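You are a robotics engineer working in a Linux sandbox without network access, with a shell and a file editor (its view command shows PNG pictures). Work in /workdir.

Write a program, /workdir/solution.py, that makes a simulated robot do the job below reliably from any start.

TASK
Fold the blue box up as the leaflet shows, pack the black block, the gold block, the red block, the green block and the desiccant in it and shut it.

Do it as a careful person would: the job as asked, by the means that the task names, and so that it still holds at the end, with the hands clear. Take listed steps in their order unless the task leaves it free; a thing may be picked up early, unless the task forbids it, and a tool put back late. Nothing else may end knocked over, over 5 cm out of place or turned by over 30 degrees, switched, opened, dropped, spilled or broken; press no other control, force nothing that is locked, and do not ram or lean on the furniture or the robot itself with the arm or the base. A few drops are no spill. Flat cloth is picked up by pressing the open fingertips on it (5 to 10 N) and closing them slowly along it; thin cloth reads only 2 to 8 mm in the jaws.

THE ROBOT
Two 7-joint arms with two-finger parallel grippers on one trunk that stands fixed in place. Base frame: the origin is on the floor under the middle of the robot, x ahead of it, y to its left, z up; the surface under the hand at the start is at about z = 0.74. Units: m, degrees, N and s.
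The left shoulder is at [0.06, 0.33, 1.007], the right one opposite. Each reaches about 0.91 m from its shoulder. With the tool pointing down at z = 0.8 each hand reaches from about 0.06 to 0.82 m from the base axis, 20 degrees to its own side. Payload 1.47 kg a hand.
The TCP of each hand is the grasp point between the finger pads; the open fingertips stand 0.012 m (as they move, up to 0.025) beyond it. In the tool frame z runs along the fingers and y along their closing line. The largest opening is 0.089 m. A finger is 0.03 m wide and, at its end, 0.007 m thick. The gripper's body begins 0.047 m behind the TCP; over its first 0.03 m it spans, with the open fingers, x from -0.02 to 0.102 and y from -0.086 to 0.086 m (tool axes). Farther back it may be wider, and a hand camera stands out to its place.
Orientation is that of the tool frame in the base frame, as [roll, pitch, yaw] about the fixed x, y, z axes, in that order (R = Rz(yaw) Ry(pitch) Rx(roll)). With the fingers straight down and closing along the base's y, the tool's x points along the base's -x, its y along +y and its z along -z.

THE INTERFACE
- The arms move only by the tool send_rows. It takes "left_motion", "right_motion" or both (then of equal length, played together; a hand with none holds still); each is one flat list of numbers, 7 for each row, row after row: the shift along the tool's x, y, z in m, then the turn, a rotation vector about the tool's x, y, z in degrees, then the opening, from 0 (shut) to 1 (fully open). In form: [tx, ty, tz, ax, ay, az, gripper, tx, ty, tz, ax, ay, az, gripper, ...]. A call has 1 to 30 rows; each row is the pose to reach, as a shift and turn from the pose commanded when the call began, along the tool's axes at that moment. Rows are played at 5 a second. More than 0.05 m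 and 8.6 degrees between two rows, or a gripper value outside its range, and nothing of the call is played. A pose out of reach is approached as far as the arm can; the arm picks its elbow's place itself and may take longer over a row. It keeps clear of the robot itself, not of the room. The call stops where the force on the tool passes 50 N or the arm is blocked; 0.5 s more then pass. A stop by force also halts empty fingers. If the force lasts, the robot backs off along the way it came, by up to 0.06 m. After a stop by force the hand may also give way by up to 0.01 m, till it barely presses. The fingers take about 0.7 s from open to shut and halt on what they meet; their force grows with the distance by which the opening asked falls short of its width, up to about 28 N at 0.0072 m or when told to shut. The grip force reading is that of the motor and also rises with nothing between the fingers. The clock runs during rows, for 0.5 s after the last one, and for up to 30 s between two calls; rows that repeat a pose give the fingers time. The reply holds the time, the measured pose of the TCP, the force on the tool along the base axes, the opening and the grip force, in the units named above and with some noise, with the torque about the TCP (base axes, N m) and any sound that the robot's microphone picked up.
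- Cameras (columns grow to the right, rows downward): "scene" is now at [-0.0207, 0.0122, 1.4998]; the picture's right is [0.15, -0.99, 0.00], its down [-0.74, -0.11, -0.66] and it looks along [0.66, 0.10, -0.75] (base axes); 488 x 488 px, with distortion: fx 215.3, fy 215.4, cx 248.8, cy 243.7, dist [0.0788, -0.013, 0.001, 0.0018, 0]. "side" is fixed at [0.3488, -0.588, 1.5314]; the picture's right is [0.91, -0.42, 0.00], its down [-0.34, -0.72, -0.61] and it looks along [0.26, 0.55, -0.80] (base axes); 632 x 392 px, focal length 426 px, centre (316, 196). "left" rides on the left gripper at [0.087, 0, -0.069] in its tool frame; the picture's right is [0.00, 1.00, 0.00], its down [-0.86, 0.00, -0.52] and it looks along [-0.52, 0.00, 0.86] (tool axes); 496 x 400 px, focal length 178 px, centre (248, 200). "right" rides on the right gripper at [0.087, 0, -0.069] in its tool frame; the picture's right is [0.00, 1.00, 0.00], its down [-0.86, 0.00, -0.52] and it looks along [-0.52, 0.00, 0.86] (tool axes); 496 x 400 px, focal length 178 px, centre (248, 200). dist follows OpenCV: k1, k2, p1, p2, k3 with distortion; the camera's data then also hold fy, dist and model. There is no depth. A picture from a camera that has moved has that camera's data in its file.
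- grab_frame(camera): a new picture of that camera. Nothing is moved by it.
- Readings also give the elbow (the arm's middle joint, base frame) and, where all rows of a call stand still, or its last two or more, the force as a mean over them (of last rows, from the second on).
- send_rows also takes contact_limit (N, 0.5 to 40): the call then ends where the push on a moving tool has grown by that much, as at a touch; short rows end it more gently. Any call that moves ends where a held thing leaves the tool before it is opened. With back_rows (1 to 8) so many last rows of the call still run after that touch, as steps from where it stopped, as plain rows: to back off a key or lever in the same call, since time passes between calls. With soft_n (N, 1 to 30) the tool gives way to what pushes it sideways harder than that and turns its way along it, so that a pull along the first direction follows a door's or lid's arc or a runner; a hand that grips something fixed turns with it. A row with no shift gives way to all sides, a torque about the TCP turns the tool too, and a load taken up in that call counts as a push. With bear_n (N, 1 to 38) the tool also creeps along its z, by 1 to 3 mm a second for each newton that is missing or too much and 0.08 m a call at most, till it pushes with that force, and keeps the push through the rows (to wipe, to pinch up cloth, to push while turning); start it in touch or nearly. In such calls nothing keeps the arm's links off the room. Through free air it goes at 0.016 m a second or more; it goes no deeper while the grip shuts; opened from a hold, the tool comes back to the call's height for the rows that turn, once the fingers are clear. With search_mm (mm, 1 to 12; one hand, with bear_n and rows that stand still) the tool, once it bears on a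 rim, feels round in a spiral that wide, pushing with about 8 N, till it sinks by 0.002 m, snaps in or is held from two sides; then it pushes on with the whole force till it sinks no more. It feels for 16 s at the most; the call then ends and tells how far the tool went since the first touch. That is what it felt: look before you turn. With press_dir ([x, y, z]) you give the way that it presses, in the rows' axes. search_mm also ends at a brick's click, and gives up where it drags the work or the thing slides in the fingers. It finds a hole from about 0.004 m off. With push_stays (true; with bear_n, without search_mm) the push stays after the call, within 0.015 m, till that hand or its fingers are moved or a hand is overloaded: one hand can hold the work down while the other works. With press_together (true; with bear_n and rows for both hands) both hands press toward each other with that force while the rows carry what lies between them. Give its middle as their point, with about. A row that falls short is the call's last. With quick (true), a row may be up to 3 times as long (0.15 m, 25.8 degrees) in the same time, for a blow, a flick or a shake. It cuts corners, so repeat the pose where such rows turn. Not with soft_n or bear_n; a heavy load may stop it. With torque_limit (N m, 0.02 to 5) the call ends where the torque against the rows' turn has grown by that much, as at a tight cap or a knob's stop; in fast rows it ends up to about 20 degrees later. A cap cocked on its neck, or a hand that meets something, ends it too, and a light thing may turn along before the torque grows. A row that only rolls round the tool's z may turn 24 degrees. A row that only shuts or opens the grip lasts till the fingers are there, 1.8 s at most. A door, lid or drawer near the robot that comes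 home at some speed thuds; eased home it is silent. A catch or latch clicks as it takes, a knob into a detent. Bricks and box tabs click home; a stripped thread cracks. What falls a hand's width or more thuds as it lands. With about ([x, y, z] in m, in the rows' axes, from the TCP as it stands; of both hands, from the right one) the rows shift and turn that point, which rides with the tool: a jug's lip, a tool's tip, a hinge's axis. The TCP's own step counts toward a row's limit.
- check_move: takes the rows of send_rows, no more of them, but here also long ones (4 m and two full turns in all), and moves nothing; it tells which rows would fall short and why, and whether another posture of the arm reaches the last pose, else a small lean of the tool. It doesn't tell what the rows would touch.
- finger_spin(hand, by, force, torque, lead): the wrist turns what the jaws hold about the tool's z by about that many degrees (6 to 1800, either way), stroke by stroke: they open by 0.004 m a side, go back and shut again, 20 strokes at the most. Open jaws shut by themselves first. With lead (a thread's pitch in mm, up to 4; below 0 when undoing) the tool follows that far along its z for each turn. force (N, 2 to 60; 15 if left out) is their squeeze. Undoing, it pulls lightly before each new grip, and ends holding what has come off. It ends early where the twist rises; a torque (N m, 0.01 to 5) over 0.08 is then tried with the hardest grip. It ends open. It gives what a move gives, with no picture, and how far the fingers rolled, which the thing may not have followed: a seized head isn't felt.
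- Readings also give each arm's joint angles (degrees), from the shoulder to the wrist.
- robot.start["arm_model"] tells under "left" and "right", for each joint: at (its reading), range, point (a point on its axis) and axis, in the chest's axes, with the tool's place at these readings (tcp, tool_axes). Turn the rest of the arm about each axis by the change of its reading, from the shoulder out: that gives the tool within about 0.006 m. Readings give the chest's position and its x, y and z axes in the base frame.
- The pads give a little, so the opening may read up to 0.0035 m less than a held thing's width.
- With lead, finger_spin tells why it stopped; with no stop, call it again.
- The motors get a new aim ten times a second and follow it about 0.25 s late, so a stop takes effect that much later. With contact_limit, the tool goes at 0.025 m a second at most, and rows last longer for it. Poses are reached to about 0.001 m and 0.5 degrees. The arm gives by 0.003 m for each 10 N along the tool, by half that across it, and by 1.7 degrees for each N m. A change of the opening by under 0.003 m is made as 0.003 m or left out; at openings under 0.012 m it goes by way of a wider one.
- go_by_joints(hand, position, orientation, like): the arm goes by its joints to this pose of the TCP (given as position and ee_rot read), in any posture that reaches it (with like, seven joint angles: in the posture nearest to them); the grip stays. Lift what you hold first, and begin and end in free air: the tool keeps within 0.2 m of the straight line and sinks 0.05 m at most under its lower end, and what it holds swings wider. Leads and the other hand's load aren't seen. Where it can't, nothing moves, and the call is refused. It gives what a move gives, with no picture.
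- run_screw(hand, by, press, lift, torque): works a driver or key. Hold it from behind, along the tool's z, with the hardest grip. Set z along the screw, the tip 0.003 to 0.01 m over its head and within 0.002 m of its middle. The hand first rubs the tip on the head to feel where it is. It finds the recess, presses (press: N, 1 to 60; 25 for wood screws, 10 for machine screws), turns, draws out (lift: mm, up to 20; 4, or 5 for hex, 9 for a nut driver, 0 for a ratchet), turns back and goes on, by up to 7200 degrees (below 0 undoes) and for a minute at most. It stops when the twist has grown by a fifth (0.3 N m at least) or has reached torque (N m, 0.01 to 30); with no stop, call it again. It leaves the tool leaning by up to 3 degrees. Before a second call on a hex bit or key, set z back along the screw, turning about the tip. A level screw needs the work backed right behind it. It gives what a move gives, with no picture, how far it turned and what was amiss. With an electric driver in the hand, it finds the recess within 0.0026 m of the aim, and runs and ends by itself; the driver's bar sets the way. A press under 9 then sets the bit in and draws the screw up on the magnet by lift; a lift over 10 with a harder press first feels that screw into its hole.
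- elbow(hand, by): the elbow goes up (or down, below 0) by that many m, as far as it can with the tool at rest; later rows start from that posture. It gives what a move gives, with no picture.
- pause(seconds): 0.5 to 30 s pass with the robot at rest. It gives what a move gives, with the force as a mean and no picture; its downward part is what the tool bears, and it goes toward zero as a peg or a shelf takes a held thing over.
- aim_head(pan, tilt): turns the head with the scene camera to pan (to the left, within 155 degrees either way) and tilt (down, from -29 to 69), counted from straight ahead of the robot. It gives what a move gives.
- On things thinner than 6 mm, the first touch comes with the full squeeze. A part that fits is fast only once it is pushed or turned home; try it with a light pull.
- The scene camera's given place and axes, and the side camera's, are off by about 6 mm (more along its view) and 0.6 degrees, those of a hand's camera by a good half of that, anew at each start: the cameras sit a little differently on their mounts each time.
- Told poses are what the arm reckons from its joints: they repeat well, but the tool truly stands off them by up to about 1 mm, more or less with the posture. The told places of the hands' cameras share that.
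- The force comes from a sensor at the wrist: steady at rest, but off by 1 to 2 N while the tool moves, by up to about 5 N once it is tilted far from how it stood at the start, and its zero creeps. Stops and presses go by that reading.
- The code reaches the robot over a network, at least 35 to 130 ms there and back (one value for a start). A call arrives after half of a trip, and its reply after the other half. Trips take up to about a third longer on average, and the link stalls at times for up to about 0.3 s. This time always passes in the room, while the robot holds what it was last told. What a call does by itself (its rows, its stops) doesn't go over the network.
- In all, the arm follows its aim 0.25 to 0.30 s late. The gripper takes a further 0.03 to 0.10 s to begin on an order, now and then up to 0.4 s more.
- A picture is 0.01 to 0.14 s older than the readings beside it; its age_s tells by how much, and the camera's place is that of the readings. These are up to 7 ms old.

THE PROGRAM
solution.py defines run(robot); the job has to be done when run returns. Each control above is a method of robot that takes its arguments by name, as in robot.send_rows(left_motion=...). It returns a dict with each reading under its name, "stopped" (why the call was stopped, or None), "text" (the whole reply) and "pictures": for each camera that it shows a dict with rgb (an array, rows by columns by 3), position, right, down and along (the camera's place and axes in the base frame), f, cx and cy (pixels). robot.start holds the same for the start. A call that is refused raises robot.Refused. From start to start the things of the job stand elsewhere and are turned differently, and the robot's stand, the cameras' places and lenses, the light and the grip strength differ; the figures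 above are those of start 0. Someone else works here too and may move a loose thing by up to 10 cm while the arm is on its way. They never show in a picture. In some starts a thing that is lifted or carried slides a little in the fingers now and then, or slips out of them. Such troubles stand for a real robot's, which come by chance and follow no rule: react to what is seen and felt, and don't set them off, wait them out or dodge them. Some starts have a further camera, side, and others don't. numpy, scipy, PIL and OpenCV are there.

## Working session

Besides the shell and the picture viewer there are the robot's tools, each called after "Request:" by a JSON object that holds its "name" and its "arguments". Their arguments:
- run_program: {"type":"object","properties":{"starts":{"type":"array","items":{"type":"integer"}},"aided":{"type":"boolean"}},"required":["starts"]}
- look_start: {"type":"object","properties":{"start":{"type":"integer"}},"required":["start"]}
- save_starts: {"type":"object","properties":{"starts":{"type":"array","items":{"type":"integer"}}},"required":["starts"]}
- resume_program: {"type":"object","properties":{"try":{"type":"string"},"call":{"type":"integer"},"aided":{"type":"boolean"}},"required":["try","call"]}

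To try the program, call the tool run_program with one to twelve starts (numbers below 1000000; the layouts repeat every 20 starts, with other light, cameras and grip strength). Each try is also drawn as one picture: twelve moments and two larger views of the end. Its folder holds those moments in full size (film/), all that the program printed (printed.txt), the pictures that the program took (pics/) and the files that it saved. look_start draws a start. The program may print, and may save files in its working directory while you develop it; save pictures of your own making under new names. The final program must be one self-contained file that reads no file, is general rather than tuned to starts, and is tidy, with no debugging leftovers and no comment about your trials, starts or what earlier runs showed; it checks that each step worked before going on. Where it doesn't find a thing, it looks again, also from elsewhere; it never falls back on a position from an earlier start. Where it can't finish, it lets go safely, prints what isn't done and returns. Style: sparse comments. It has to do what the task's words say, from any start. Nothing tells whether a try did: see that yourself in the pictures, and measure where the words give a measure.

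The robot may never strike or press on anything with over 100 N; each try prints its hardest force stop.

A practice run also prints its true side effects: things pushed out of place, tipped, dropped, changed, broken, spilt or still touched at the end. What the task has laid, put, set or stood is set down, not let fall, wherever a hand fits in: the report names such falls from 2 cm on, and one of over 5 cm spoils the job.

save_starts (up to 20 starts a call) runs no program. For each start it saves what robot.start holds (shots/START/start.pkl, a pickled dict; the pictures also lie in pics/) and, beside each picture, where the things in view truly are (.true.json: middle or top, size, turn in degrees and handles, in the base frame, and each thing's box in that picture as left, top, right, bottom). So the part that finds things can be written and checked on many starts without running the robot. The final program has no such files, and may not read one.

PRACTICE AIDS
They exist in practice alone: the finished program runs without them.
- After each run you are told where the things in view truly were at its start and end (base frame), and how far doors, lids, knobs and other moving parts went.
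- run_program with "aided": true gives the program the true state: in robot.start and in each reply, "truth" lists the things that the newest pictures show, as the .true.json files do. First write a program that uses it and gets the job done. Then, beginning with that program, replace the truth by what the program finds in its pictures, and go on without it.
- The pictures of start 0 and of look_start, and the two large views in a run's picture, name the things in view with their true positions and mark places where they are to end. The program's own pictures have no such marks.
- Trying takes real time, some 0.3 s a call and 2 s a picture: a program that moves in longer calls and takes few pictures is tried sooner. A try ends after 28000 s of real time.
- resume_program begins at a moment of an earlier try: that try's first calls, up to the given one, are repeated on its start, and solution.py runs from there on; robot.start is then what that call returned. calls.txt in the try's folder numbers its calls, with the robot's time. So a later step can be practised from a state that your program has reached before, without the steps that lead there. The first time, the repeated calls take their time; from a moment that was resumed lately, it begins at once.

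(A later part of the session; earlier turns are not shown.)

```bash
cd /workdir && ls && wc -l core.py eyes.py things.py job.py dev.py fold.py lid2.py pack2.py main.py && cat core.py
```

```text
__pycache__
core.py
dev.py
ed.py
eyes.py
fold.py
job.py
kin.py
last.sh
lay.py
lib0.py
lid.py
lid2.py
main.py
mk.sh
mont.py
old
pack.py
pack2.py
pics
rd.py
rect.py
runs
shots
sm.py
solution.py
st.py
start0
steps.py
t1.py
t2.py
t3.py
t4.py
t5.py
t6.py
t7.py
t8.py
t9.py
t9b.py
t_common.py
t_plan.py
things.py
v
  274 core.py
  258 eyes.py
  150 things.py
  134 job.py
   39 dev.py
  288 fold.py
  181 lid2.py
  205 pack2.py
   80 main.py
 1609 total
"""Folds the blue roll-end box from its flat blank, packs it and shuts it.

Lengths are in mm. Most places are given in the box's frame: the origin is under the middle of its
base, u (x) runs across it away from the robot, v (y) toward its front wall, and z up from the bench.
"""
import re
from contextlib import suppress

import numpy as np
import cv2
from scipy.optimize import least_squares
from scipy.spatial.transform import Rotation as Rot

HANDS = ('left', 'right')
OTHER = {'left': 'right', 'right': 'left'}
OWN = {'left': 1, 'right': -1}
X, Y, Z = np.eye(3)
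STROKE = 88.8


class Mishap(Exception):
    """A step went wrong and may be tried again."""


class Failed(Exception):
    """The job can't be finished."""


def vec(*a):
    return np.array(a, float)


def cos(a):
    return np.cos(np.radians(a))


def sin(a):
    return np.sin(np.radians(a))


def bearing(p):
    return np.degrees(np.arctan2(p[1], p[0]))


def wrap(a, period=360.):
    return (a + period / 2) % period - period / 2


def turn(axis, deg):
    return Rot.from_rotvec(np.radians(deg) * np.asarray(axis, float)).as_matrix()


# ---------------------------------------------------------------- the hands

def tool(cam, lean=0., toward=0.):
    """Fingers down, camera at azimuth cam, wrist leaning toward an azimuth."""
    return turn(vec(-sin(toward), cos(toward), 0), lean) @ turn(Z, cam) @ np.diag([1., -1, -1])


def tip_length(g):
    """How far the fingertips stand beyond the TCP at an opening."""
    return np.sqrt(52.5 ** 2 - (44.4 * g - 9.7) ** 2) - 27.4


def pad(point, R, g, side):
    """Way point that puts the end of the pad on the given side at a point."""
    y = R[:, 1] * np.sign(R[:, 1] @ side)
    return np.asarray(point, float) - y * g * STROKE / 2, R, g


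def hand_points(width):
    """Points on the outline of a hand, in the tool's axes from its tip."""
    s = np.arange(0, 80, 5.)
    out = width / 2 + np.interp(s, (0, 18, 22, 40, 46, 52, 61), (6.7, 6.7, 12.5, 13, 20, 30, 38))
    points = [(x, side * y, -d) for d, y in zip(s, out) for side in (-1, 1) for x in (-15, -5, 5, 15)]
    points += [(x, side * width / 2, 0) for side in (-1, 1) for x in (-15, 0, 15)]
    for d in np.arange(60, 260, 12.):
        a, b = np.interp(d, (60, 90, 160), (22, 24, 48)), np.interp(d, (60, 90, 110), (45, 58, 48))
        points += [(a * np.clip(1.2 * cos(t), -1, 1), b * sin(t), -d) for t in range(0, 360, 30)]
    points += [(x, y, -d) for x in (72, 87, 102) for y in (-16, 0, 16) for d in (70, 85, 102)]
    points += [(x, 0, -d) for x, d in ((65, 105), (55, 120), (45, 135))]
    return np.array(points, float)


class Arms:
    """Moves the fingertips through way points (tip, axes, opening) in a movable frame."""

    def __init__(self, robot):
        self.robot, self.last, self.clicks = robot, robot.start, 0
        self.origin, self.axes = np.zeros(3), np.eye(3)
        self.aim = {h: self.measured(h) for h in HANDS}
        self.grip = {h: min(1., self.width(h) / STROKE) for h in HANDS}
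        self.zero = {h: np.zeros(3) for h in HANDS}
        chest, axes = np.array(self.last['chest position']), np.array(self.last['chest axes'])
        self.shoulder = {h: 1000 * (chest + axes.T @ self.last['arm_model'][h]['point'][0]) for h in HANDS}

    def call(self, name, **args):
        try:
            reply = getattr(self.robot, name)(**args)
        except self.robot.Refused as refusal:
            raise Mishap(str(refusal))
        self.last = {**self.last, **reply}
        self.clicks += sum(line.count('click') for line in re.findall('heard:.*', reply['text']))
        return reply  #D

    def measured(self, h):
        return (1000 * np.array(self.last[h + '_position']),
                Rot.from_euler('xyz', self.last[h + '_ee_rot'], degrees=True).as_matrix())

    def width(self, h):
        return 1000 * self.last[h + '_width']

    def force(self, h):
        return self.axes.T @ (np.array(self.last[h + '_ft_force']) - self.zero[h])

    def tare(self, *hands):
        """In free air: take the pose as read for the pose commanded, and zero the force."""
        for h in hands:
            self.aim[h] = self.measured(h)
            self.zero[h] = np.array(self.last[h + '_ft_force'])

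    def inside(self, point):
        return self.axes.T @ (point - self.origin)

    def local(self, p, R, g):
        return self.inside(p + R[:, 2] * tip_length(g)), self.axes.T @ R, g

    def way(self, h, measured=False):
        return self.local(*self.measured(h) if measured else self.aim[h], self.grip[h])

    def tip(self, h):
        return self.way(h, True)[0]

    def bodies(self, h):
        """A hand's fingers, body and camera and its forearm, as clouds of points in the base frame."""
        p, R = self.measured(h)
        shape = hand_points(self.width(h) + 4)
        points = (shape * (1.15, 1.15, 1) + Z * tip_length(self.width(h) / STROKE)) @ R.T + p
        wrist, ball = p - 247 * R[:, 2], 55 * np.r_[np.eye(3), -np.eye(3)]
        arm = [c + ball for c in np.linspace(wrist, 1000 * np.array(self.last[h + '_elbow']), 6)]
        return [points[shape[:, 2] > -62], points[(shape[:, 2] <= -60) & (shape[:, 0] < 50)], points[shape[:, 0] > 40], np.vstack(arm)]

    def stretch(self, h, way, frame=None):
        """How far the arm is from being stretched out at a way point."""
        origin, axes = frame or (self.origin, self.axes)
        z = axes @ way[1][:, 2]
        wrist = origin + axes @ way[0] - z * (247 + tip_length(way[2])) - self.shoulder[h]
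        return 640 - np.hypot(np.linalg.norm(np.cross(wrist, z), axis=-1) - 76, wrist @ z)

    def poses(self, ways, step, twist):
        paths = {}
        for h, points in ways.items():
            path = [self.way(h)]
            for w in [points] if isinstance(points, tuple) else points:
                w = [old if new is None else new for new, old in zip(tuple(w) + (None, None), path[-1])]
                path.append((np.asarray(w[0], float), w[1], w[2]))
            paths[h] = path
        count = max(map(len, paths.values()))
        out = {h: [] for h in paths}
        for i in range(1, count):
            legs = {h: (p[min(i - 1, len(p) - 1)], p[min(i, len(p) - 1)]) for h, p in paths.items()}
            spin = {h: Rot.from_matrix(a[1].T @ b[1]).as_rotvec() for h, (a, b) in legs.items()}
            n = max(max(np.linalg.norm(b[0] - a[0]) / step, np.degrees(np.linalg.norm(spin[h])) / twist,
                        abs(b[2] - a[2]) / 0.25) for h, (a, b) in legs.items())
            if n < 1e-3 and i < count - 1:
                continue
            n = max(1, int(np.ceil(n - 1e-6)))
            for h, (a, b) in legs.items():
                for t in np.arange(1, n + 1) / n:
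                    R = a[1] @ Rot.from_rotvec(spin[h] * t).as_matrix()
                    g = a[2] + (b[2] - a[2]) * t
                    p = a[0] + (b[0] - a[0]) * t - R[:, 2] * tip_length(g)
                    out[h].append((self.origin + self.axes @ p, self.axes @ R, g))
        return out

    def rows(self, h, poses):
        p0, R0 = self.aim[h]
        return [float(x) for p, R, g in poses for x in
                (*R0.T @ (p - p0) / 1000, *Rot.from_matrix(R0.T @ R).as_rotvec(degrees=True), np.clip(g, 0, 1))]

    def go(self, step=35., twist=8., rest=0, carrying=False, slack=4., contact_limit=None, **ways):
        """Plays the ways of one hand or both; a stop, or falling short by more than slack, is a mishap."""
        poses = {h: p + p[-1:] * rest for h, p in self.poses(ways, step, twist).items()}
        while any(poses.values()):
            part = {h: p[:24] for h, p in poses.items()}
            self.call('send_rows', **{h + '_motion': self.rows(h, p) for h, p in part.items()},
                      **{'contact_limit': contact_limit} if contact_limit else {})
            stop = self.last['stopped']
            row = re.search(r'row (\d+)', stop or '')
            for h, p in part.items():
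                played = min(int(row.group(1)) if row else 24, len(p))
                short = re.search(h + r' hand out of reach.*', self.last['text'])
                self.aim[h] = self.measured(h) if stop or short else p[-1][:2]
                self.grip[h] = p[played - 1][2]
                poses[h] = poses[h][played:] or (p[-1:] if stop else [])
            if stop and (carrying or 'held thing' not in stop):
                raise Mishap(stop)
            if 1000 * max(map(float, re.findall(r'short by ([\d.]+) m', self.last['text'])), default=0) > slack:
                raise Mishap('a hand fell short of its aim')

    def shift(self, h, by, g=None, **args):
        self.go(**{h: (self.way(h)[0] + by, None, g)}, **args)

    def wait(self, seconds=0.5):
        self.call('pause', seconds=seconds)

    def posture(self, h, R):
        """The tool's tilt, and the camera's azimuth in the base frame as the wrist has to count it."""
        tilt = Rot.align_vectors([-R[:, 2]], [Z])[0]
        cam = bearing(self.axes @ tilt.inv().as_matrix() @ R[:, 0])
        return np.append(tilt.as_rotvec(), wrap(cam + 25 * OWN[h]) - 25 * OWN[h])

    def swing(self, h, R):
        """Orientations on the way to R that turn the camera round as the wrist allows."""
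        ends = self.posture(h, self.way(h)[1]), self.posture(h, R)
        return [Rot.from_rotvec(e[:3]).as_matrix() @ self.axes.T @ tool(e[3]) for e in np.linspace(*ends, 5)[1:]]

    def wound(self, h):
        """Whether the shoulder is bent the way in which its first joint ends before the arm is stretched."""
        q = self.last[h + '_joint angles']
        return q[1] < 0 and (abs(q[0]) > 50 or q[1] < -8) or abs(q[4]) > 130

    def unwind(self, h):
        side, height = OWN[h], max(self.measured(h)[0][2], self.origin[2] + 220)
        cam = np.clip(self.posture(h, self.way(h)[1])[3], -90, 90)
        spot = vec(*(self.shoulder[h] + vec(440, side * 30, 0))[:2], height)
        p, R = self.way(h)[0], self.swing(h, self.axes.T @ tool(cam))
        p, goal = vec(*p[:2], height - self.origin[2]), self.inside(spot)
        self.go(**{h: [(p,)] + [(p + (goal - p) * (i + 1) / 4, Q) for i, Q in enumerate(R)]}, step=45, slack=300)
        self.call('go_by_joints', hand=h, position=list((spot + vec(70, 0, -30)) / 1000),
                  orientation=[180., 0., float(cam)], like=[-4., 12., 0., 105., 0., 62., float(side * cam - 4)])
        self.tare(h)

    def travel(self, height=130., far=(), **goals):
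        """Takes hands up, over and to a point above their goals, keeping them apart while they turn."""
        self.go(**{h: (vec(*self.way(h)[0][:2], max(self.way(h)[0][2], height)),) for h in HANDS}, step=45, slack=60)
        goals = {h: goals.get(h, self.way(h)) for h in HANDS}
        for h in HANDS:
            if self.wound(h) and (h in far or self.stretch(h, goals[h]) < 150):
                self.unwind(h)
        middle = sum(g[0][1] for g in goals.values()) / 2
        ways = {}
        for h in HANDS:
            a, (b, R, g) = self.way(h)[0], goals[h]
            b = vec(*b[:2], max(b[2], height))
            c, d = (vec(p[0], middle + OWN[h] * max(OWN[h] * (p[1] - middle), 140), p[2]) for p in (a, b))
            ways[h] = [(c,)] + [(c + (d - c) * (i + 1) / 4, Q, g) for i, Q in enumerate(self.swing(h, R))] + [(b,)]
        self.go(**ways, step=45, twist=8.4, rest=1, slack=60)
        self.tare(*HANDS)

    def lower(self, h, way, **args):
        """Goes to a way point, slowly over the last stretch."""
        p = self.way(h)[0]
        gap = np.linalg.norm(way[0] - p)
        near = [(way[0] + (p - way[0]) * d / gap,) + tuple(way[1:]) for d in (36, 16, 6) if d < gap]
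        self.go(**{h: near + [way]}, rest=1, **args)

    def press(self, h, point, R, force=25., bias=(0, 0, 0), g=0.):
        """Bears down on the card at a point, with no sideways drag but bias."""
        point = np.asarray(point, float) + Z * (15 * abs(R[2, 0]) + 5 * abs(R[2, 1]))
        self.lower(h, (point + Z * 8, R, g))
        self.tare(h)
        self.go(**{h: (point - Z * 2, R, g)}, step=5, rest=1)
        for goal in (0.6 * force,) + (force,) * 5:
            f = self.force(h) + np.asarray(bias) * goal / force
            more = goal - f[2]
            drag = f * (1 + max(more, 0) / max(f[2], 8.))
            if goal == force and abs(more) < 2.5 and np.hypot(*f[:2]) < 2.5:
                break
            self.shift(h, vec(*np.clip(0.7 * drag[:2], -8, 8), -np.clip(more / 2.2, -5, 5)), rest=1)

    def release(self, h, up=90):
        self.go(**{h: (self.tip(h) + Z * 2,)}, step=4)
        self.shift(h, Z * up, slack=30)
```

```bash
cd /workdir && cat eyes.py
```

```text
# ---------------------------------------------------------------- the blank as a hinged model

SIDE = {1: 'far', -1: 'near'}
END = {1: 'front', -1: 'back'}


def blank():
    """Each panel's parent and flat outline, which begins with its crease. u runs across, v to the front."""
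    strip = lambda a, b, root, end: [(-root, a), (root, a), (end, b), (-end, b)]
    panels = {'base': (None, strip(-86.5, 86.5, 81.5, 81.5)),
              'front wall': ('base', strip(86.5, 136, 82, 82)),
              'wall top': ('front wall', strip(136, 143, 82, 82)),
              'inner wall': ('wall top', strip(143, 190.5, 78.5, 76)),
              'back wall': ('base', strip(-86.5, -135.5, 81.5, 81.5)),
              'lid': ('back wall', strip(-135.5, -298.5, 77.5, 77.5)),
              'flap': ('lid', strip(-298.5, -340, 73, 61))}
    for s, side in SIDE.items():
        for name, parent, outline in (
                (' side', 'base', [(81.5, -83.5), (81.5, 84.5), (129.5, 84.5), (129.5, -83.5)]),
                (' front ear', side + ' side', [(84.5, 84.5), (128.5, 84.5), (128.5, 124), (118, 144), (84.5, 144)]),
                (' back ear', side + ' side', [(84.5, -83.5), (128.5, -83.5), (128.5, -119), (118.5, -139), (84.5, -139)]),
                (' wing', 'lid', [(77.5, -141), (77.5, -291), (118.5, -276), (118.5, -185), (106, -162), (92, -149)])):
            panels[side + name] = parent, [(s * u, v) for u, v in outline]
    return panels


class Panel:
    def __init__(self, parent, outline):
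        self.parent = parent
        self.corners = np.c_[outline, np.full(len(outline), 1.5)]
        self.edges = np.roll(self.corners, -1, 0) - self.corners
        normals = np.cross(self.edges, Z) / np.linalg.norm(self.edges, axis=1)[:, None]
        self.normals = normals * np.sign(normals[0] @ (self.corners[0] - self.corners.mean(0)))
        self.limits = (self.normals * self.corners).sum(1)
        self.axis = np.cross(Z, self.normals[0])
        rim = [(c + e * t, n) for c, e, n in zip(self.corners, self.edges, self.normals)
               for t in np.linspace(0, 1, int(np.linalg.norm(e) / 6) + 2)[1:-1]]
        self.rim, self.outward = np.array(rim).transpose(1, 0, 2)

    def holds(self, points):
        return (points @ self.normals.T <= self.limits).all(1)

    def meet(self, name, panels):
        """Marks which points of the rim are cut edges and which lie on a crease."""
        beside = {n: p.holds(self.rim + 3.5 * self.outward) for n, p in panels.items()}
        self.cut = ~np.any(list(beside.values()), 0)
        self.creases = {name if n == self.parent else n: on for n, on in beside.items() if n == self.parent or panels[n].parent == name}


PANELS = {name: Panel(*shape) for name, shape in blank().items()}
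for _name, _panel in PANELS.items():
    _panel.meet(_name, PANELS)


def frames(state):
    """Turn and shift that take each panel from the flat blank to where it is."""
    out = {'base': (turn(Z, state['yaw']), vec(state['x'], state['y'], state['z']))}
    for name, panel in PANELS.items():
        if panel.parent:
            (R, t), Q = out[panel.parent], turn(panel.axis, state[name])
            out[name] = R @ Q, t + R @ (panel.corners[0] - Q @ panel.corners[0])
    return out


def hits(poses, eye, points, beyond):
    """Which rays from the eye pass through a panel before the points, or at all."""
    met = np.zeros(len(points), bool)
    for name, (R, t) in poses.items():
        normals, limits = np.r_[PANELS[name].normals, [Z, -Z]], np.r_[PANELS[name].limits, 3, 0]
        rate = (points - eye) @ R @ normals.T + 1e-9
        k = (limits - normals @ ((eye - t) @ R)) / rate
        enter, leave = np.where(rate < 0, k, 0).max(1), np.where(rate > 0, k, np.inf).min(1)
        met |= (enter < leave) & (beyond | ((1 - enter) * np.linalg.norm(points - eye, axis=1) > 2))
    return met


class View:
    """A picture with its camera; fix is the camera's shift (mm) and turn (degrees) on its mount."""

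    def __init__(self, name, picture, width=0., fix=np.zeros(6), wood=None):
        self.name, self.fix, self.wood, self.kinds = name, fix, wood, None
        self.rgb = cv2.GaussianBlur(picture['rgb'].astype(np.float32), (0, 0), 0.6)
        self.told = 1000 * np.array(picture['position']), np.array([picture[k] for k in ('right', 'down', 'along')]).T
        self.f, self.centre = vec(picture['f'], picture.get('fy', picture['f'])), vec(picture['cx'], picture['cy'])
        self.dist = picture.get('dist')
        red, _, blue = self.rgb.transpose(2, 0, 1)
        self.tone = blue - red
        self.blue = np.clip((self.tone / (blue + red + 20) - 0.12) / 0.12, 0, 1)
        self.free = np.ones(red.shape, np.float32)
        if name in HANDS:
            hand = (hand_points(width + 2) + Z * tip_length(width / STROKE) - vec(87, 0, -69)) @ CAMERA_AXES
            finger = (hand[:, 2] > 20) & (hand_points(0)[:, 2] > -62)
            for side in (-1, 1):
                part = hand[finger & (side * hand[:, 0] > 0)]
                hull = cv2.convexHull((part[:, :2] / part[:, 2:] * self.f + self.centre).astype(np.int32))
                cv2.fillConvexPoly(self.free, hull, 0)
            self.free[int(self.centre[1] + 0.66 * self.f[1]):] = 0
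        self.free = cv2.erode(self.free, np.ones((9, 9)), borderValue=0)

    def hide(self, points):
        """Leaves out the part of the picture that a convex body covers."""
        p, R = self.pose()
        points = points[(points - p) @ R[:, 2] > 15]
        if len(points) > 2:
            cv2.fillConvexPoly(self.free, cv2.convexHull(np.int32(self.project(points))), 0)

    def pose(self):
        p, R = self.told
        return p + R @ self.fix[:3], R @ Rot.from_rotvec(self.fix[3:], degrees=True).as_matrix()

    def project(self, points):
        p, R = self.pose()
        c = (points - p) @ R
        xy = c[..., :2] / np.maximum(c[..., 2:], 1.)
        if self.dist is not None:
            k1, k2, p1, p2, k3 = self.dist
            xy = np.clip(xy, -1.7, 1.7)
            r2 = (xy ** 2).sum(-1, keepdims=True)
            xy = xy * (1 + r2 * (k1 + r2 * (k2 + r2 * k3)) + 2 * (xy @ vec(p2, p1))[..., None]) + r2 * vec(p2, p1)
        return xy * self.f + self.centre - 0.5

    @staticmethod
    def read(image, pixels):
        flat = np.clip(pixels, -9, 9999).astype(np.float32).reshape(len(pixels), -1, 2)
        return cv2.remap(image, flat, None, cv2.INTER_LINEAR).reshape(pixels.shape[:-1] + image.shape[2:])

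    def across(self, points, along, outward):
        """Pixels of edge points and the directions that lead out of the edge there."""
        at = self.project(points)
        tangent = self.project(points + along) - at
        normal = tangent[:, ::-1] * (1, -1) / (np.linalg.norm(tangent, axis=1, keepdims=True) + 1e-9)
        return at, normal * np.sign(((self.project(points + outward) - at) * normal).sum(1, keepdims=True))

    def find_edges(self, image, at, normal, reach):
        """Offsets (pixels) to where the image falls most steeply, and how steeply."""
        steps = np.arange(-reach - 1.5, reach + 1.6, 0.5)
        line = at[:, None] + normal[:, None] * steps[:, None]
        profile = self.read(image, line)
        fall = (profile[:, :-4] - profile[:, 4:]) * (self.read(self.free, line[:, 2:-2]) > 0.9)
        i = 1 + (fall * (1 - 0.35 * (steps[2:-2] / reach) ** 2))[:, 1:-1].argmax(1)
        a, b, c = (fall[np.arange(len(i)), i + k] for k in (-1, 0, 1))
        offset = steps[i + 2] + 0.5 * np.clip(0.5 * (c - a) / np.maximum(2 * b - a - c, 1e-3), -1, 1)
        return offset, b * (np.minimum(a, c) > 0)


CAMERA_AXES = np.array([[0, 1, 0], [-0.857, 0, -0.515], [-0.515, 0, 0.857]]).T


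def outline(view, state, names=PANELS):
    """Points where a blue face should end in a view: panel, flat point, pixel, direction out."""
    poses, eye = frames(state), view.pose()[0]
    parts = []
    for name in names:
        panel, (R, t) = PANELS[name], poses[name]
        seen_from = (eye - t) @ R - panel.rim
        seen_from /= np.linalg.norm(seen_from, axis=1, keepdims=True)
        mitre = sum(on * np.tan(np.radians(min(state[crease], 100) / 2)) for crease, on in panel.creases.items())
        flat = panel.rim + 1.5 * np.sign(seen_from[:, 2:]) * (Z - mitre[:, None] * panel.outward)
        cut = panel.cut & ((seen_from * panel.outward).sum(1) > 0.45)
        parts.append((np.full(len(flat), list(PANELS).index(name)), flat, flat @ R.T + t, panel.outward @ R.T,
                      np.cross(panel.outward, Z) @ R.T, cut, (abs(seen_from[:, 2]) > 0.12) & (mitre * np.sign(seen_from[:, 2]) < 0.25)))
    index, flat, points, outward, along, cut, facing = map(np.concatenate, zip(*parts))
    at, normal = view.across(points, along, outward)
    beside = np.cross(points - eye, along)
    beside *= (2.5 * np.sign((beside * outward).sum(1)) / np.linalg.norm(beside, axis=1))[:, None]
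    bare = ~hits(poses, eye, points + beside, True)
    keep = (bare | cut) & facing & ~hits(poses, eye, points, False) & (view.read(view.free, at) > 0.9)
    return index[keep], flat[keep], at[keep], normal[keep]


def fit(views, state, loose, calibrate=False, reaches=(9, 5, 3, 2)):
    """Fits the values named in loose (with their spreads) to the edges in the views."""
    names = list(loose)
    cameras = sorted({v.name for v in views}) if calibrate else []
    spread = np.r_[[loose[n] for n in names], np.tile([4, 4, 4, 0.4, 0.4, 0.4], len(cameras))]
    prior = np.r_[[state[n] for n in names], np.zeros(6 * len(cameras))]

    def apply(x):
        values = prior + spread * x
        for v in views:
            if v.name in cameras:
                v.fix = values[len(names) + 6 * cameras.index(v.name):][:6]
        return {**state, **dict(zip(names, values))}

    def offsets(x):
        R, t = map(np.array, zip(*frames(apply(x)).values()))
        for v, i, flat, goal, normal in matches:
            points = np.einsum('nij,nj->ni', R[i], flat) + t[i]
            yield v, points, ((v.project(points) - goal) * normal).sum(1)

    def misfit(x, scale):
        off = np.concatenate([part[2] for part in offsets(x)])
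        return np.r_[x, np.sign(off) * scale * np.sqrt(np.log1p((off / scale) ** 2))]

    x = np.zeros(len(prior))
    for reach in reaches:
        matches, count = [], 0
        now = apply(x)
        for v in views:
            i, flat, at, normal = outline(v, now)
            if len(i):
                offset, fall = v.find_edges(v.tone, at, normal, reach)
                goal = at + normal * offset[:, None]
                good = (fall > 16) & (v.read(v.blue, goal - 2 * normal) > 0.5)
                matches.append((v, i[good], flat[good], goal[good], normal[good]))
                count += len(i)
        if sum(len(m[1]) for m in matches) < 25:
            return state, 0.
        result = least_squares(misfit, x, args=(0.25 * reach,), max_nfev=12)
        x = result.x
    close = np.concatenate([abs(off) < np.maximum(0.9, 1.3 * v.f[0] / np.linalg.norm(p - v.told[0], axis=1)) for v, p, off in offsets(x)])
    return apply(x), close.sum() / max(count, 100)


GRID = np.stack(np.meshgrid(np.arange(100, 1050, 4.), np.arange(-800, 800, 4.), 0., indexing='ij'), -1)[:, :, 0]


def search(views, state, yaws):
    """Where on the table the box, folded as in state, covers the most blue."""
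    maps = []
    for v in views:
        pixels = v.project(GRID + Z * (state['z'] + 3))
        maps.append(v.read((v.blue - 0.4 * (v.tone < -25)) * v.free, pixels))
    best = (0., state)
    for yaw in yaws:
        score = 0.
        for v, seen in zip(views, maps):
            eye, shade = v.pose()[0], np.zeros((201, 201), np.float32)
            for name, (R, t) in frames({**state, 'yaw': yaw}).items():
                rays = PANELS[name].corners @ R.T + t - eye
                ground = eye + rays * (state['z'] + 3 - eye[2]) / np.minimum(rays[:, 2:], -20)
                cv2.fillConvexPoly(shade, np.int32((ground[:, 1::-1] - (state['y'], state['x'])) / 4 + 100.5), 1)
            score = score + cv2.filter2D(seen, -1, shade, borderType=cv2.BORDER_CONSTANT)
        cell = np.unravel_index(score.argmax(), score.shape)
        if score[cell] > best[0]:
            best = score[cell], {**state, 'x': GRID[cell][0], 'y': GRID[cell][1], 'yaw': yaw}
    return best[1], 16 * best[0]


def scan(views, state, name):
    """Turns a crease to where the edges of its panel, and of those on it, show best."""
    names = [name]
    for child, panel in PANELS.items():
        if panel.parent in names:
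            names.append(child)

    def support(angle):
        score = 0.
        for v in views:
            _, _, at, normal = outline(v, {**state, name: angle}, names)
            if len(at):
                fall = v.find_edges(v.tone, at, normal, 2)[1]
                score += (np.clip(fall / 30, 0, 1) * v.read(v.blue, at - 3 * normal) - 0.25).sum()
        return score

    return {**state, name: max(np.arange(-30 if 'ear' in name else -6, 126, 1. if 'lid' in names else 3.), key=support)}
```

```bash
cd /workdir && cat things.py job.py
```

```text
# ---------------------------------------------------------------- the bench and the things on it

ITEMS = ('black block', 'gold block', 'red block', 'green block', 'desiccant')
SIZES = dict(zip(ITEMS, [(42, 36)] * 4 + [(36, 28)]))


def ramp(x, low, high):
    return np.clip((x - low) / (high - low), 0, 1)


def colours(view):
    """How much each pixel looks like each thing, judged against the wood of the bench."""
    if not view.kinds:
        red, g, blue = np.log((view.rgb + 8) / (view.wood + 8)).astype(np.float32).transpose(2, 0, 1)
        r, b = red - g, blue - g
        wood = ramp(np.hypot(r, b), 0.17, 0.1)
        lit = wood * view.free
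        g -= cv2.GaussianBlur(lit * g, (0, 0), 20) / (cv2.GaussianBlur(lit, (0, 0), 20) + 0.02)
        grey = ramp(b, 0.5, 0.38) * ramp(abs(r + 0.12), 0.3, 0.18)
        view.kinds = {'black block': grey * ramp(g, 0.3, 0.1) * ramp(b, 0.16, 0.25),
                      'gold block': ramp(b, -0.1, -0.35) * ramp(abs(r - 0.05), 0.35, 0.2),
                      'red block': ramp(r, 0.25, 0.6) * ramp(b, -0.3, -0.15),
                      'green block': ramp(r, -0.25, -0.6) * ramp(b, 0.2, 0),
                      'desiccant': grey * ramp(g, 0.15, 0.4) * ramp(b, 0.08, 0.18),
                      'wood': wood}
    return view.kinds


def plan_view(view, image, z):
    """An image as it falls on a level plane, and where the view sees that plane."""
    pixels = view.project(GRID + Z * z)
    seen = view.read(view.free, pixels)
    return view.read(image, pixels) * seen, seen


def disc(radius, hole=-1):
    distance = 4 * np.hypot(*np.mgrid[-16:17, -16:17])
    inside = np.float32((distance <= radius) & (distance > hole))
    return inside / inside.sum()


def candidates(views, name, z, near):
    """Places where a patch of a thing's colour and size stands free on the bench or in the box."""
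    width, height = SIZES[name]
    sums = np.zeros((3,) + GRID.shape[:2], np.float32)
    for v in views:
        kinds = colours(v)
        alike, seen = plan_view(v, kinds[name], z + height)
        sums += alike, plan_view(v, np.maximum(kinds['wood'], v.blue), z + height)[0], seen
    blur = lambda image, kernel: cv2.filter2D(image, -1, kernel)
    top, around = (blur(sums[0], k) / (blur(sums[2], k) + 0.2) for k in (disc(width / 2 - 2), disc(width + 14, width)))
    ground = blur(sums[1], disc(60, 36)) / (blur(sums[2], disc(60, 36)) + 0.2)
    score = (top - around) * ramp(ground, 0.1, 0.4) * (abs(GRID - near - vec(140, -50, 0)) < (340, 520, 1e4)).all(2)
    found = []
    while len(found) < 3 and score.max() > 0.2:
        cell = np.unravel_index(score.argmax(), score.shape)
        found.append(GRID[cell] + Z * z)
        score[np.linalg.norm(GRID - GRID[cell], axis=2) < 40] = 0
    return found


def rim(name, eye, sides):
    """Points on the outline of a thing's top, or of its sides too, with the directions along and out of it."""
    width, height = SIZES[name]
    if name == 'desiccant':
        out = np.array([(cos(a), sin(a), 0) for a in range(0, 360, 15)])
        return out * width / 2 + Z * height, np.cross(Z, out), out
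    half, points = vec(width - 1.4, width - 1.4, height - 0.6) / 2, []
    faces = [s * axis for axis in (X, Y, Z) for s in (1, -1)]
    lit = [(eye - Z * half - f * half) @ f > 0 if sides else f[2] > 0 for f in faces]
    for f, a in zip(faces, lit):
        for g, b in zip(faces, lit):
            if a and not b and f @ g == 0:
                points += [((Z + f + g + np.cross(f, g) * t) * half, np.cross(f, g), f + g) for t in np.linspace(-0.75, 0.75, 6)]
    return np.array(points).transpose(1, 0, 2)


def fit_rim(views, name, place, yaw, sides, spread=(15, 15, 0.01, 25)):
    """Fits a thing's outline; gives its foot, its turn and the share of the outline that shows."""
    prior, x = np.r_[place, yaw], np.zeros(4)
    near = min(np.linalg.norm(v.told[0] - place) / v.f[0] for v in views)

    def misfit(x, scale):
        now = prior + x * spread
        off = np.concatenate([((v.project(points @ turn(Z, now[3]).T + now[:3]) - goal) * normal).sum(1)
                              for v, points, goal, normal in matches])
        return np.r_[x, np.sign(off) * scale * np.sqrt(np.log1p((off / scale) ** 2))]

    for reach in (8, 4, 2.5):
        now, matches, count = prior + x * spread, [], 0
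        R = turn(Z, now[3])
        for v in views:
            points, along, out = rim(name, (v.pose()[0] - now[:3]) @ R, sides)
            at, normal = v.across(points @ R.T + now[:3], along @ R.T, out @ R.T)
            offset, fall = v.find_edges(colours(v)[name], at, normal, reach)
            good = fall > 0.35
            matches.append((v, points[good], (at + normal * offset[:, None])[good], normal[good]))
            count += (v.read(v.free, at) > 0.9).sum()
        if sum(len(m[1]) for m in matches) < 10:
            return place, yaw, 0.
        result = least_squares(misfit, x, args=(0.3 * reach,), max_nfev=10)
        x = result.x
    now = prior + x * spread
    return now[:3], wrap(now[3], 90), (abs(misfit(x, 99)[4:]) < max(1.2, 1.7 / near)).sum() / max(count, 24)


def fit_item(views, name, places, yaw=0.):
    """The best fit of a thing near any of the places."""
    turns, coloured = (0,) if name == 'desiccant' else (0, 30, -30), name not in ('black block', 'desiccant')
    fits = [fit_rim(views, name, place, yaw + a, sides) for place in places for a in turns for sides in {False, coloured}]
    return max(fits, key=lambda f: f[2], default=(None, 0, 0.))


def find_item(views, name, levels, near):
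    return fit_item(views, name, [place for z in levels for place in candidates(views, name, z, near)])


def shows(view, name, place):
    """How much of a thing's top a view shows where it should be."""
    width, height = SIZES[name]
    ring = place + np.array([(0.3 * width * cos(a), 0.3 * width * sin(a), height) for a in range(0, 360, 15)])
    return view.read(colours(view)[name] * view.free, view.project(ring)).mean()


class Bench:
    """The free top of the bench: its near edge, what bounds it behind, and the room round each place."""

    def __init__(self, views, state, items):
        wood = np.max([plan_view(v, cv2.erode(colours(v)['wood'], np.ones((2, 2))), state['z'])[0] for v in views], 0) > 0.5
        xs, self.ys = GRID[:, 0, 0], GRID[0, :, 1]
        flat = (GRID.reshape(-1, 3) - vec(state['x'], state['y'], 0)) @ turn(Z, state['yaw'])
        card = np.any([p.holds(flat) for p in PANELS.values()], 0).reshape(wood.shape)
        card = cv2.dilate(np.uint8(card), np.ones((5, 5))) > 0
        solid = cv2.morphologyEx(np.uint8(wood), cv2.MORPH_OPEN, np.ones((3, 3))) > 0
        columns = (solid.sum(0) > 12) & (abs(self.ys - state['y']) < 550)
        self.edge = np.percentile(xs[solid.argmax(0)][columns], 25) - 4
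        for place, _ in items.values():
            card |= np.linalg.norm(GRID - place * (1, 1, 0), axis=2) < 36
        top = cv2.morphologyEx(np.uint8(solid | card), cv2.MORPH_CLOSE, np.ones((7, 7))) > 0
        behind = ~top & (xs > self.edge + 200)[:, None]
        self.wall = np.where(columns & behind.any(0), xs[behind.argmax(0)], 2000.)
        self.map = wood | card | (xs < self.edge + 10)[:, None]
        self.map = cv2.morphologyEx(np.uint8(self.map), cv2.MORPH_OPEN, np.ones((2, 2)))
        self.map = 4 * (cv2.distanceTransform(self.map, cv2.DIST_L2, 5) - cv2.distanceTransform(1 - self.map, cv2.DIST_L2, 5))

    def room(self, points):
        """Distance from points to the nearest thing lying on the bench, other than the things to pack."""
        return View.read(self.map, (points[..., 1::-1] - GRID[0, 0, 1::-1]) / 4)


# ---------------------------------------------------------------- keeping track of the box

class Job(Arms):
    def __init__(self, robot):
        super().__init__(robot)
        self.box = {**dict.fromkeys(PANELS, 0.), 'x': 480., 'y': 0., 'z': 740., 'yaw': 0.}
        self.fix, self.wood, self.items = {}, {}, {}
        self.bench, self.views, self.worked = None, [], set()
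        self.adopt(self.box)

    def adopt(self, box):
        """Takes the box to lie so; what is in it goes along."""
        R, t = frames(box)['base']
        for name, (place, yaw) in self.items.items():
            if abs(self.inside(place)).max() < 75:
                self.items[name] = t + R @ self.inside(place), yaw + box['yaw'] - self.box['yaw']
        self.box, self.axes, self.origin = box, R, t

    def look(self, *cameras):
        views = []
        for name in cameras or HANDS:
            self.call('grab_frame', camera=name)
            views.append(View(name, self.last['pictures'][name], self.width(name) if name in HANDS else 0.,
                              self.fix.get(name, np.zeros(6)), self.wood.get(name)))
            for h in set(HANDS) - {name}:
                for body in self.bodies(h):
                    views[-1].hide(body)
        return views

    def top(self):
        """A height at which the hands pass over the box."""
        return max(130., 35 + max((PANELS[n].corners @ R.T + t)[:, 2].max() for n, (R, t) in frames(self.box).items()) - self.box['z'])

    def hover(self, height=170., u=0., cams=None):
        goals = {}
        for h, v in zip(HANDS, (120, -180)):
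            cam = self.posture(h, self.way(h)[1])[3] if cams is None else -OWN[h] * cams
            goals[h] = vec(u, v, max(height, self.top())), self.axes.T @ tool(cam), self.grip[h] if cams is None else 0.
        self.travel(self.top(), **goals)

    def survey(self):
        """Finds the blank, calibrates the hands' cameras on it, and maps the bench."""
        views = [View(n, p, self.width(n) if n in HANDS else 0.) for n, p in self.last['pictures'].items() if n != 'side']
        for pan in (0, 35, -35, None):
            box, area = search(views, self.box, np.arange(-60, 61, 3.))
            if area > 60000:
                break
            if pan is None:
                raise Failed('the blank is not in sight')
            self.call('aim_head', pan=pan, tilt=50)
            views += self.look('scene')
        self.adopt({**box, 'yaw': 0., 'y': box['y'] + 70 * (1 - cos(box['yaw']))})
        for h in HANDS:
            self.unwind(h)
        for _ in range(3):
            views = []
            for height, u, cams in ((220, 70, 165), (200, 50, 90), (150, 10, 0)):
                self.hover(height, u, cams)
                views += self.look()
            box, share = fit(views, search(views, box, box['yaw'] + np.arange(-30, 31, 3.))[0], dict(x=20, y=20, z=1, yaw=5), True)
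            self.adopt(box)
            self.note('survey %.2f' % share, *[fm(v.fix) for v in views[:2]])  #D
            if share > 0.85:
                break
        else:
            raise Failed("the blank doesn't show its whole outline")
        for h in HANDS:
            own = [v for v in views if v.name == h]
            ring = np.vstack([v.read(v.rgb, at + 9 * normal) for v in own for _, _, at, normal in [outline(v, box)]])
            self.fix[h], self.wood[h] = own[0].fix, np.median(ring[ring[:, 0] / (ring[:, 2] + 1) >= np.median(ring[:, 0] / (ring[:, 2] + 1))], 0)
            for v in own:
                v.wood = self.wood[h]
        self.spot(views, ITEMS)
        self.bench = Bench(views, box, self.items)

    def spot(self, views, names, levels=(0,)):
        """Notes where the things are that show well enough in the views."""
        for name in names:
            place, yaw, share = find_item(views, name, self.box['z'] + vec(*levels), self.origin)
            self.note_item(name, place, yaw, share)  #D
            if share > 0.5:
                self.items[name] = place, yaw
            else:
                self.items.pop(name, None)

    def locate(self, *creases):
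        """Measures where the box is and how the creases named stand; True if it was found where expected."""
        views = self.views = self.look()
        self.worked |= set(creases)
        loose = {**dict(x=10, y=10, yaw=3), **dict.fromkeys(sorted(self.worked), 3)}
        fits = []
        for lost in (False, True):
            box = search(views, self.box, self.box['yaw'] + np.arange(-32, 33, 4.))[0] if lost else self.box
            box = fit(views, box, dict(x=10, y=10, yaw=3), reaches=(12, 6, 3))[0]
            if creases:
                expected, share = fit(views, box, loose, reaches=(6, 3, 2))
                fits.append((expected, share - 0.05 - 0.08 * lost))
            for name in creases:
                box = scan(views, box, name)
            box, share = fit(views, box, loose, reaches=(6, 3, 2))
            fits.append((box, share - 0.08 * lost))
            best = max(fits, key=lambda f: f[1])
            if best[1] > 0.66:
                break
        self.note_box(*best)  #D
        if best[1] < 0.5:
            raise Mishap('the box is not as expected')
        moved = np.hypot(best[0]['x'] - self.box['x'], best[0]['y'] - self.box['y'])
        self.adopt(best[0])
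        return moved < 12

    def confirm(self):
        if not self.locate():
            raise Mishap('the box has been moved')

    def review(self, *creases):
        """Looks at the box from above, and from other places if that doesn't show it."""
        for place in ((170, 0), (260, 30, 0), (300, 60, 70), (340, -60, 0)):
            try:
                self.hover(*place)
                return self.locate(*creases)
            except Mishap:
                creases = tuple(n for n in PANELS if n in self.worked and (n in creases or place[0] > 280))
        raise Failed('the box is not in sight')

    def station(self, holder, spot, R, force, worker, start, bias=(0, 0, 0)):
        """Puts one hand down on the base to hold it, and the other above where it is to begin."""
        self.travel(self.top(), (worker,), **{holder: (vec(*spot, 0), R, 0.), worker: start})
        self.confirm()
        self.press(holder, (*spot, 3), R, force, bias)
        with suppress(Mishap):
            self.locate()
```

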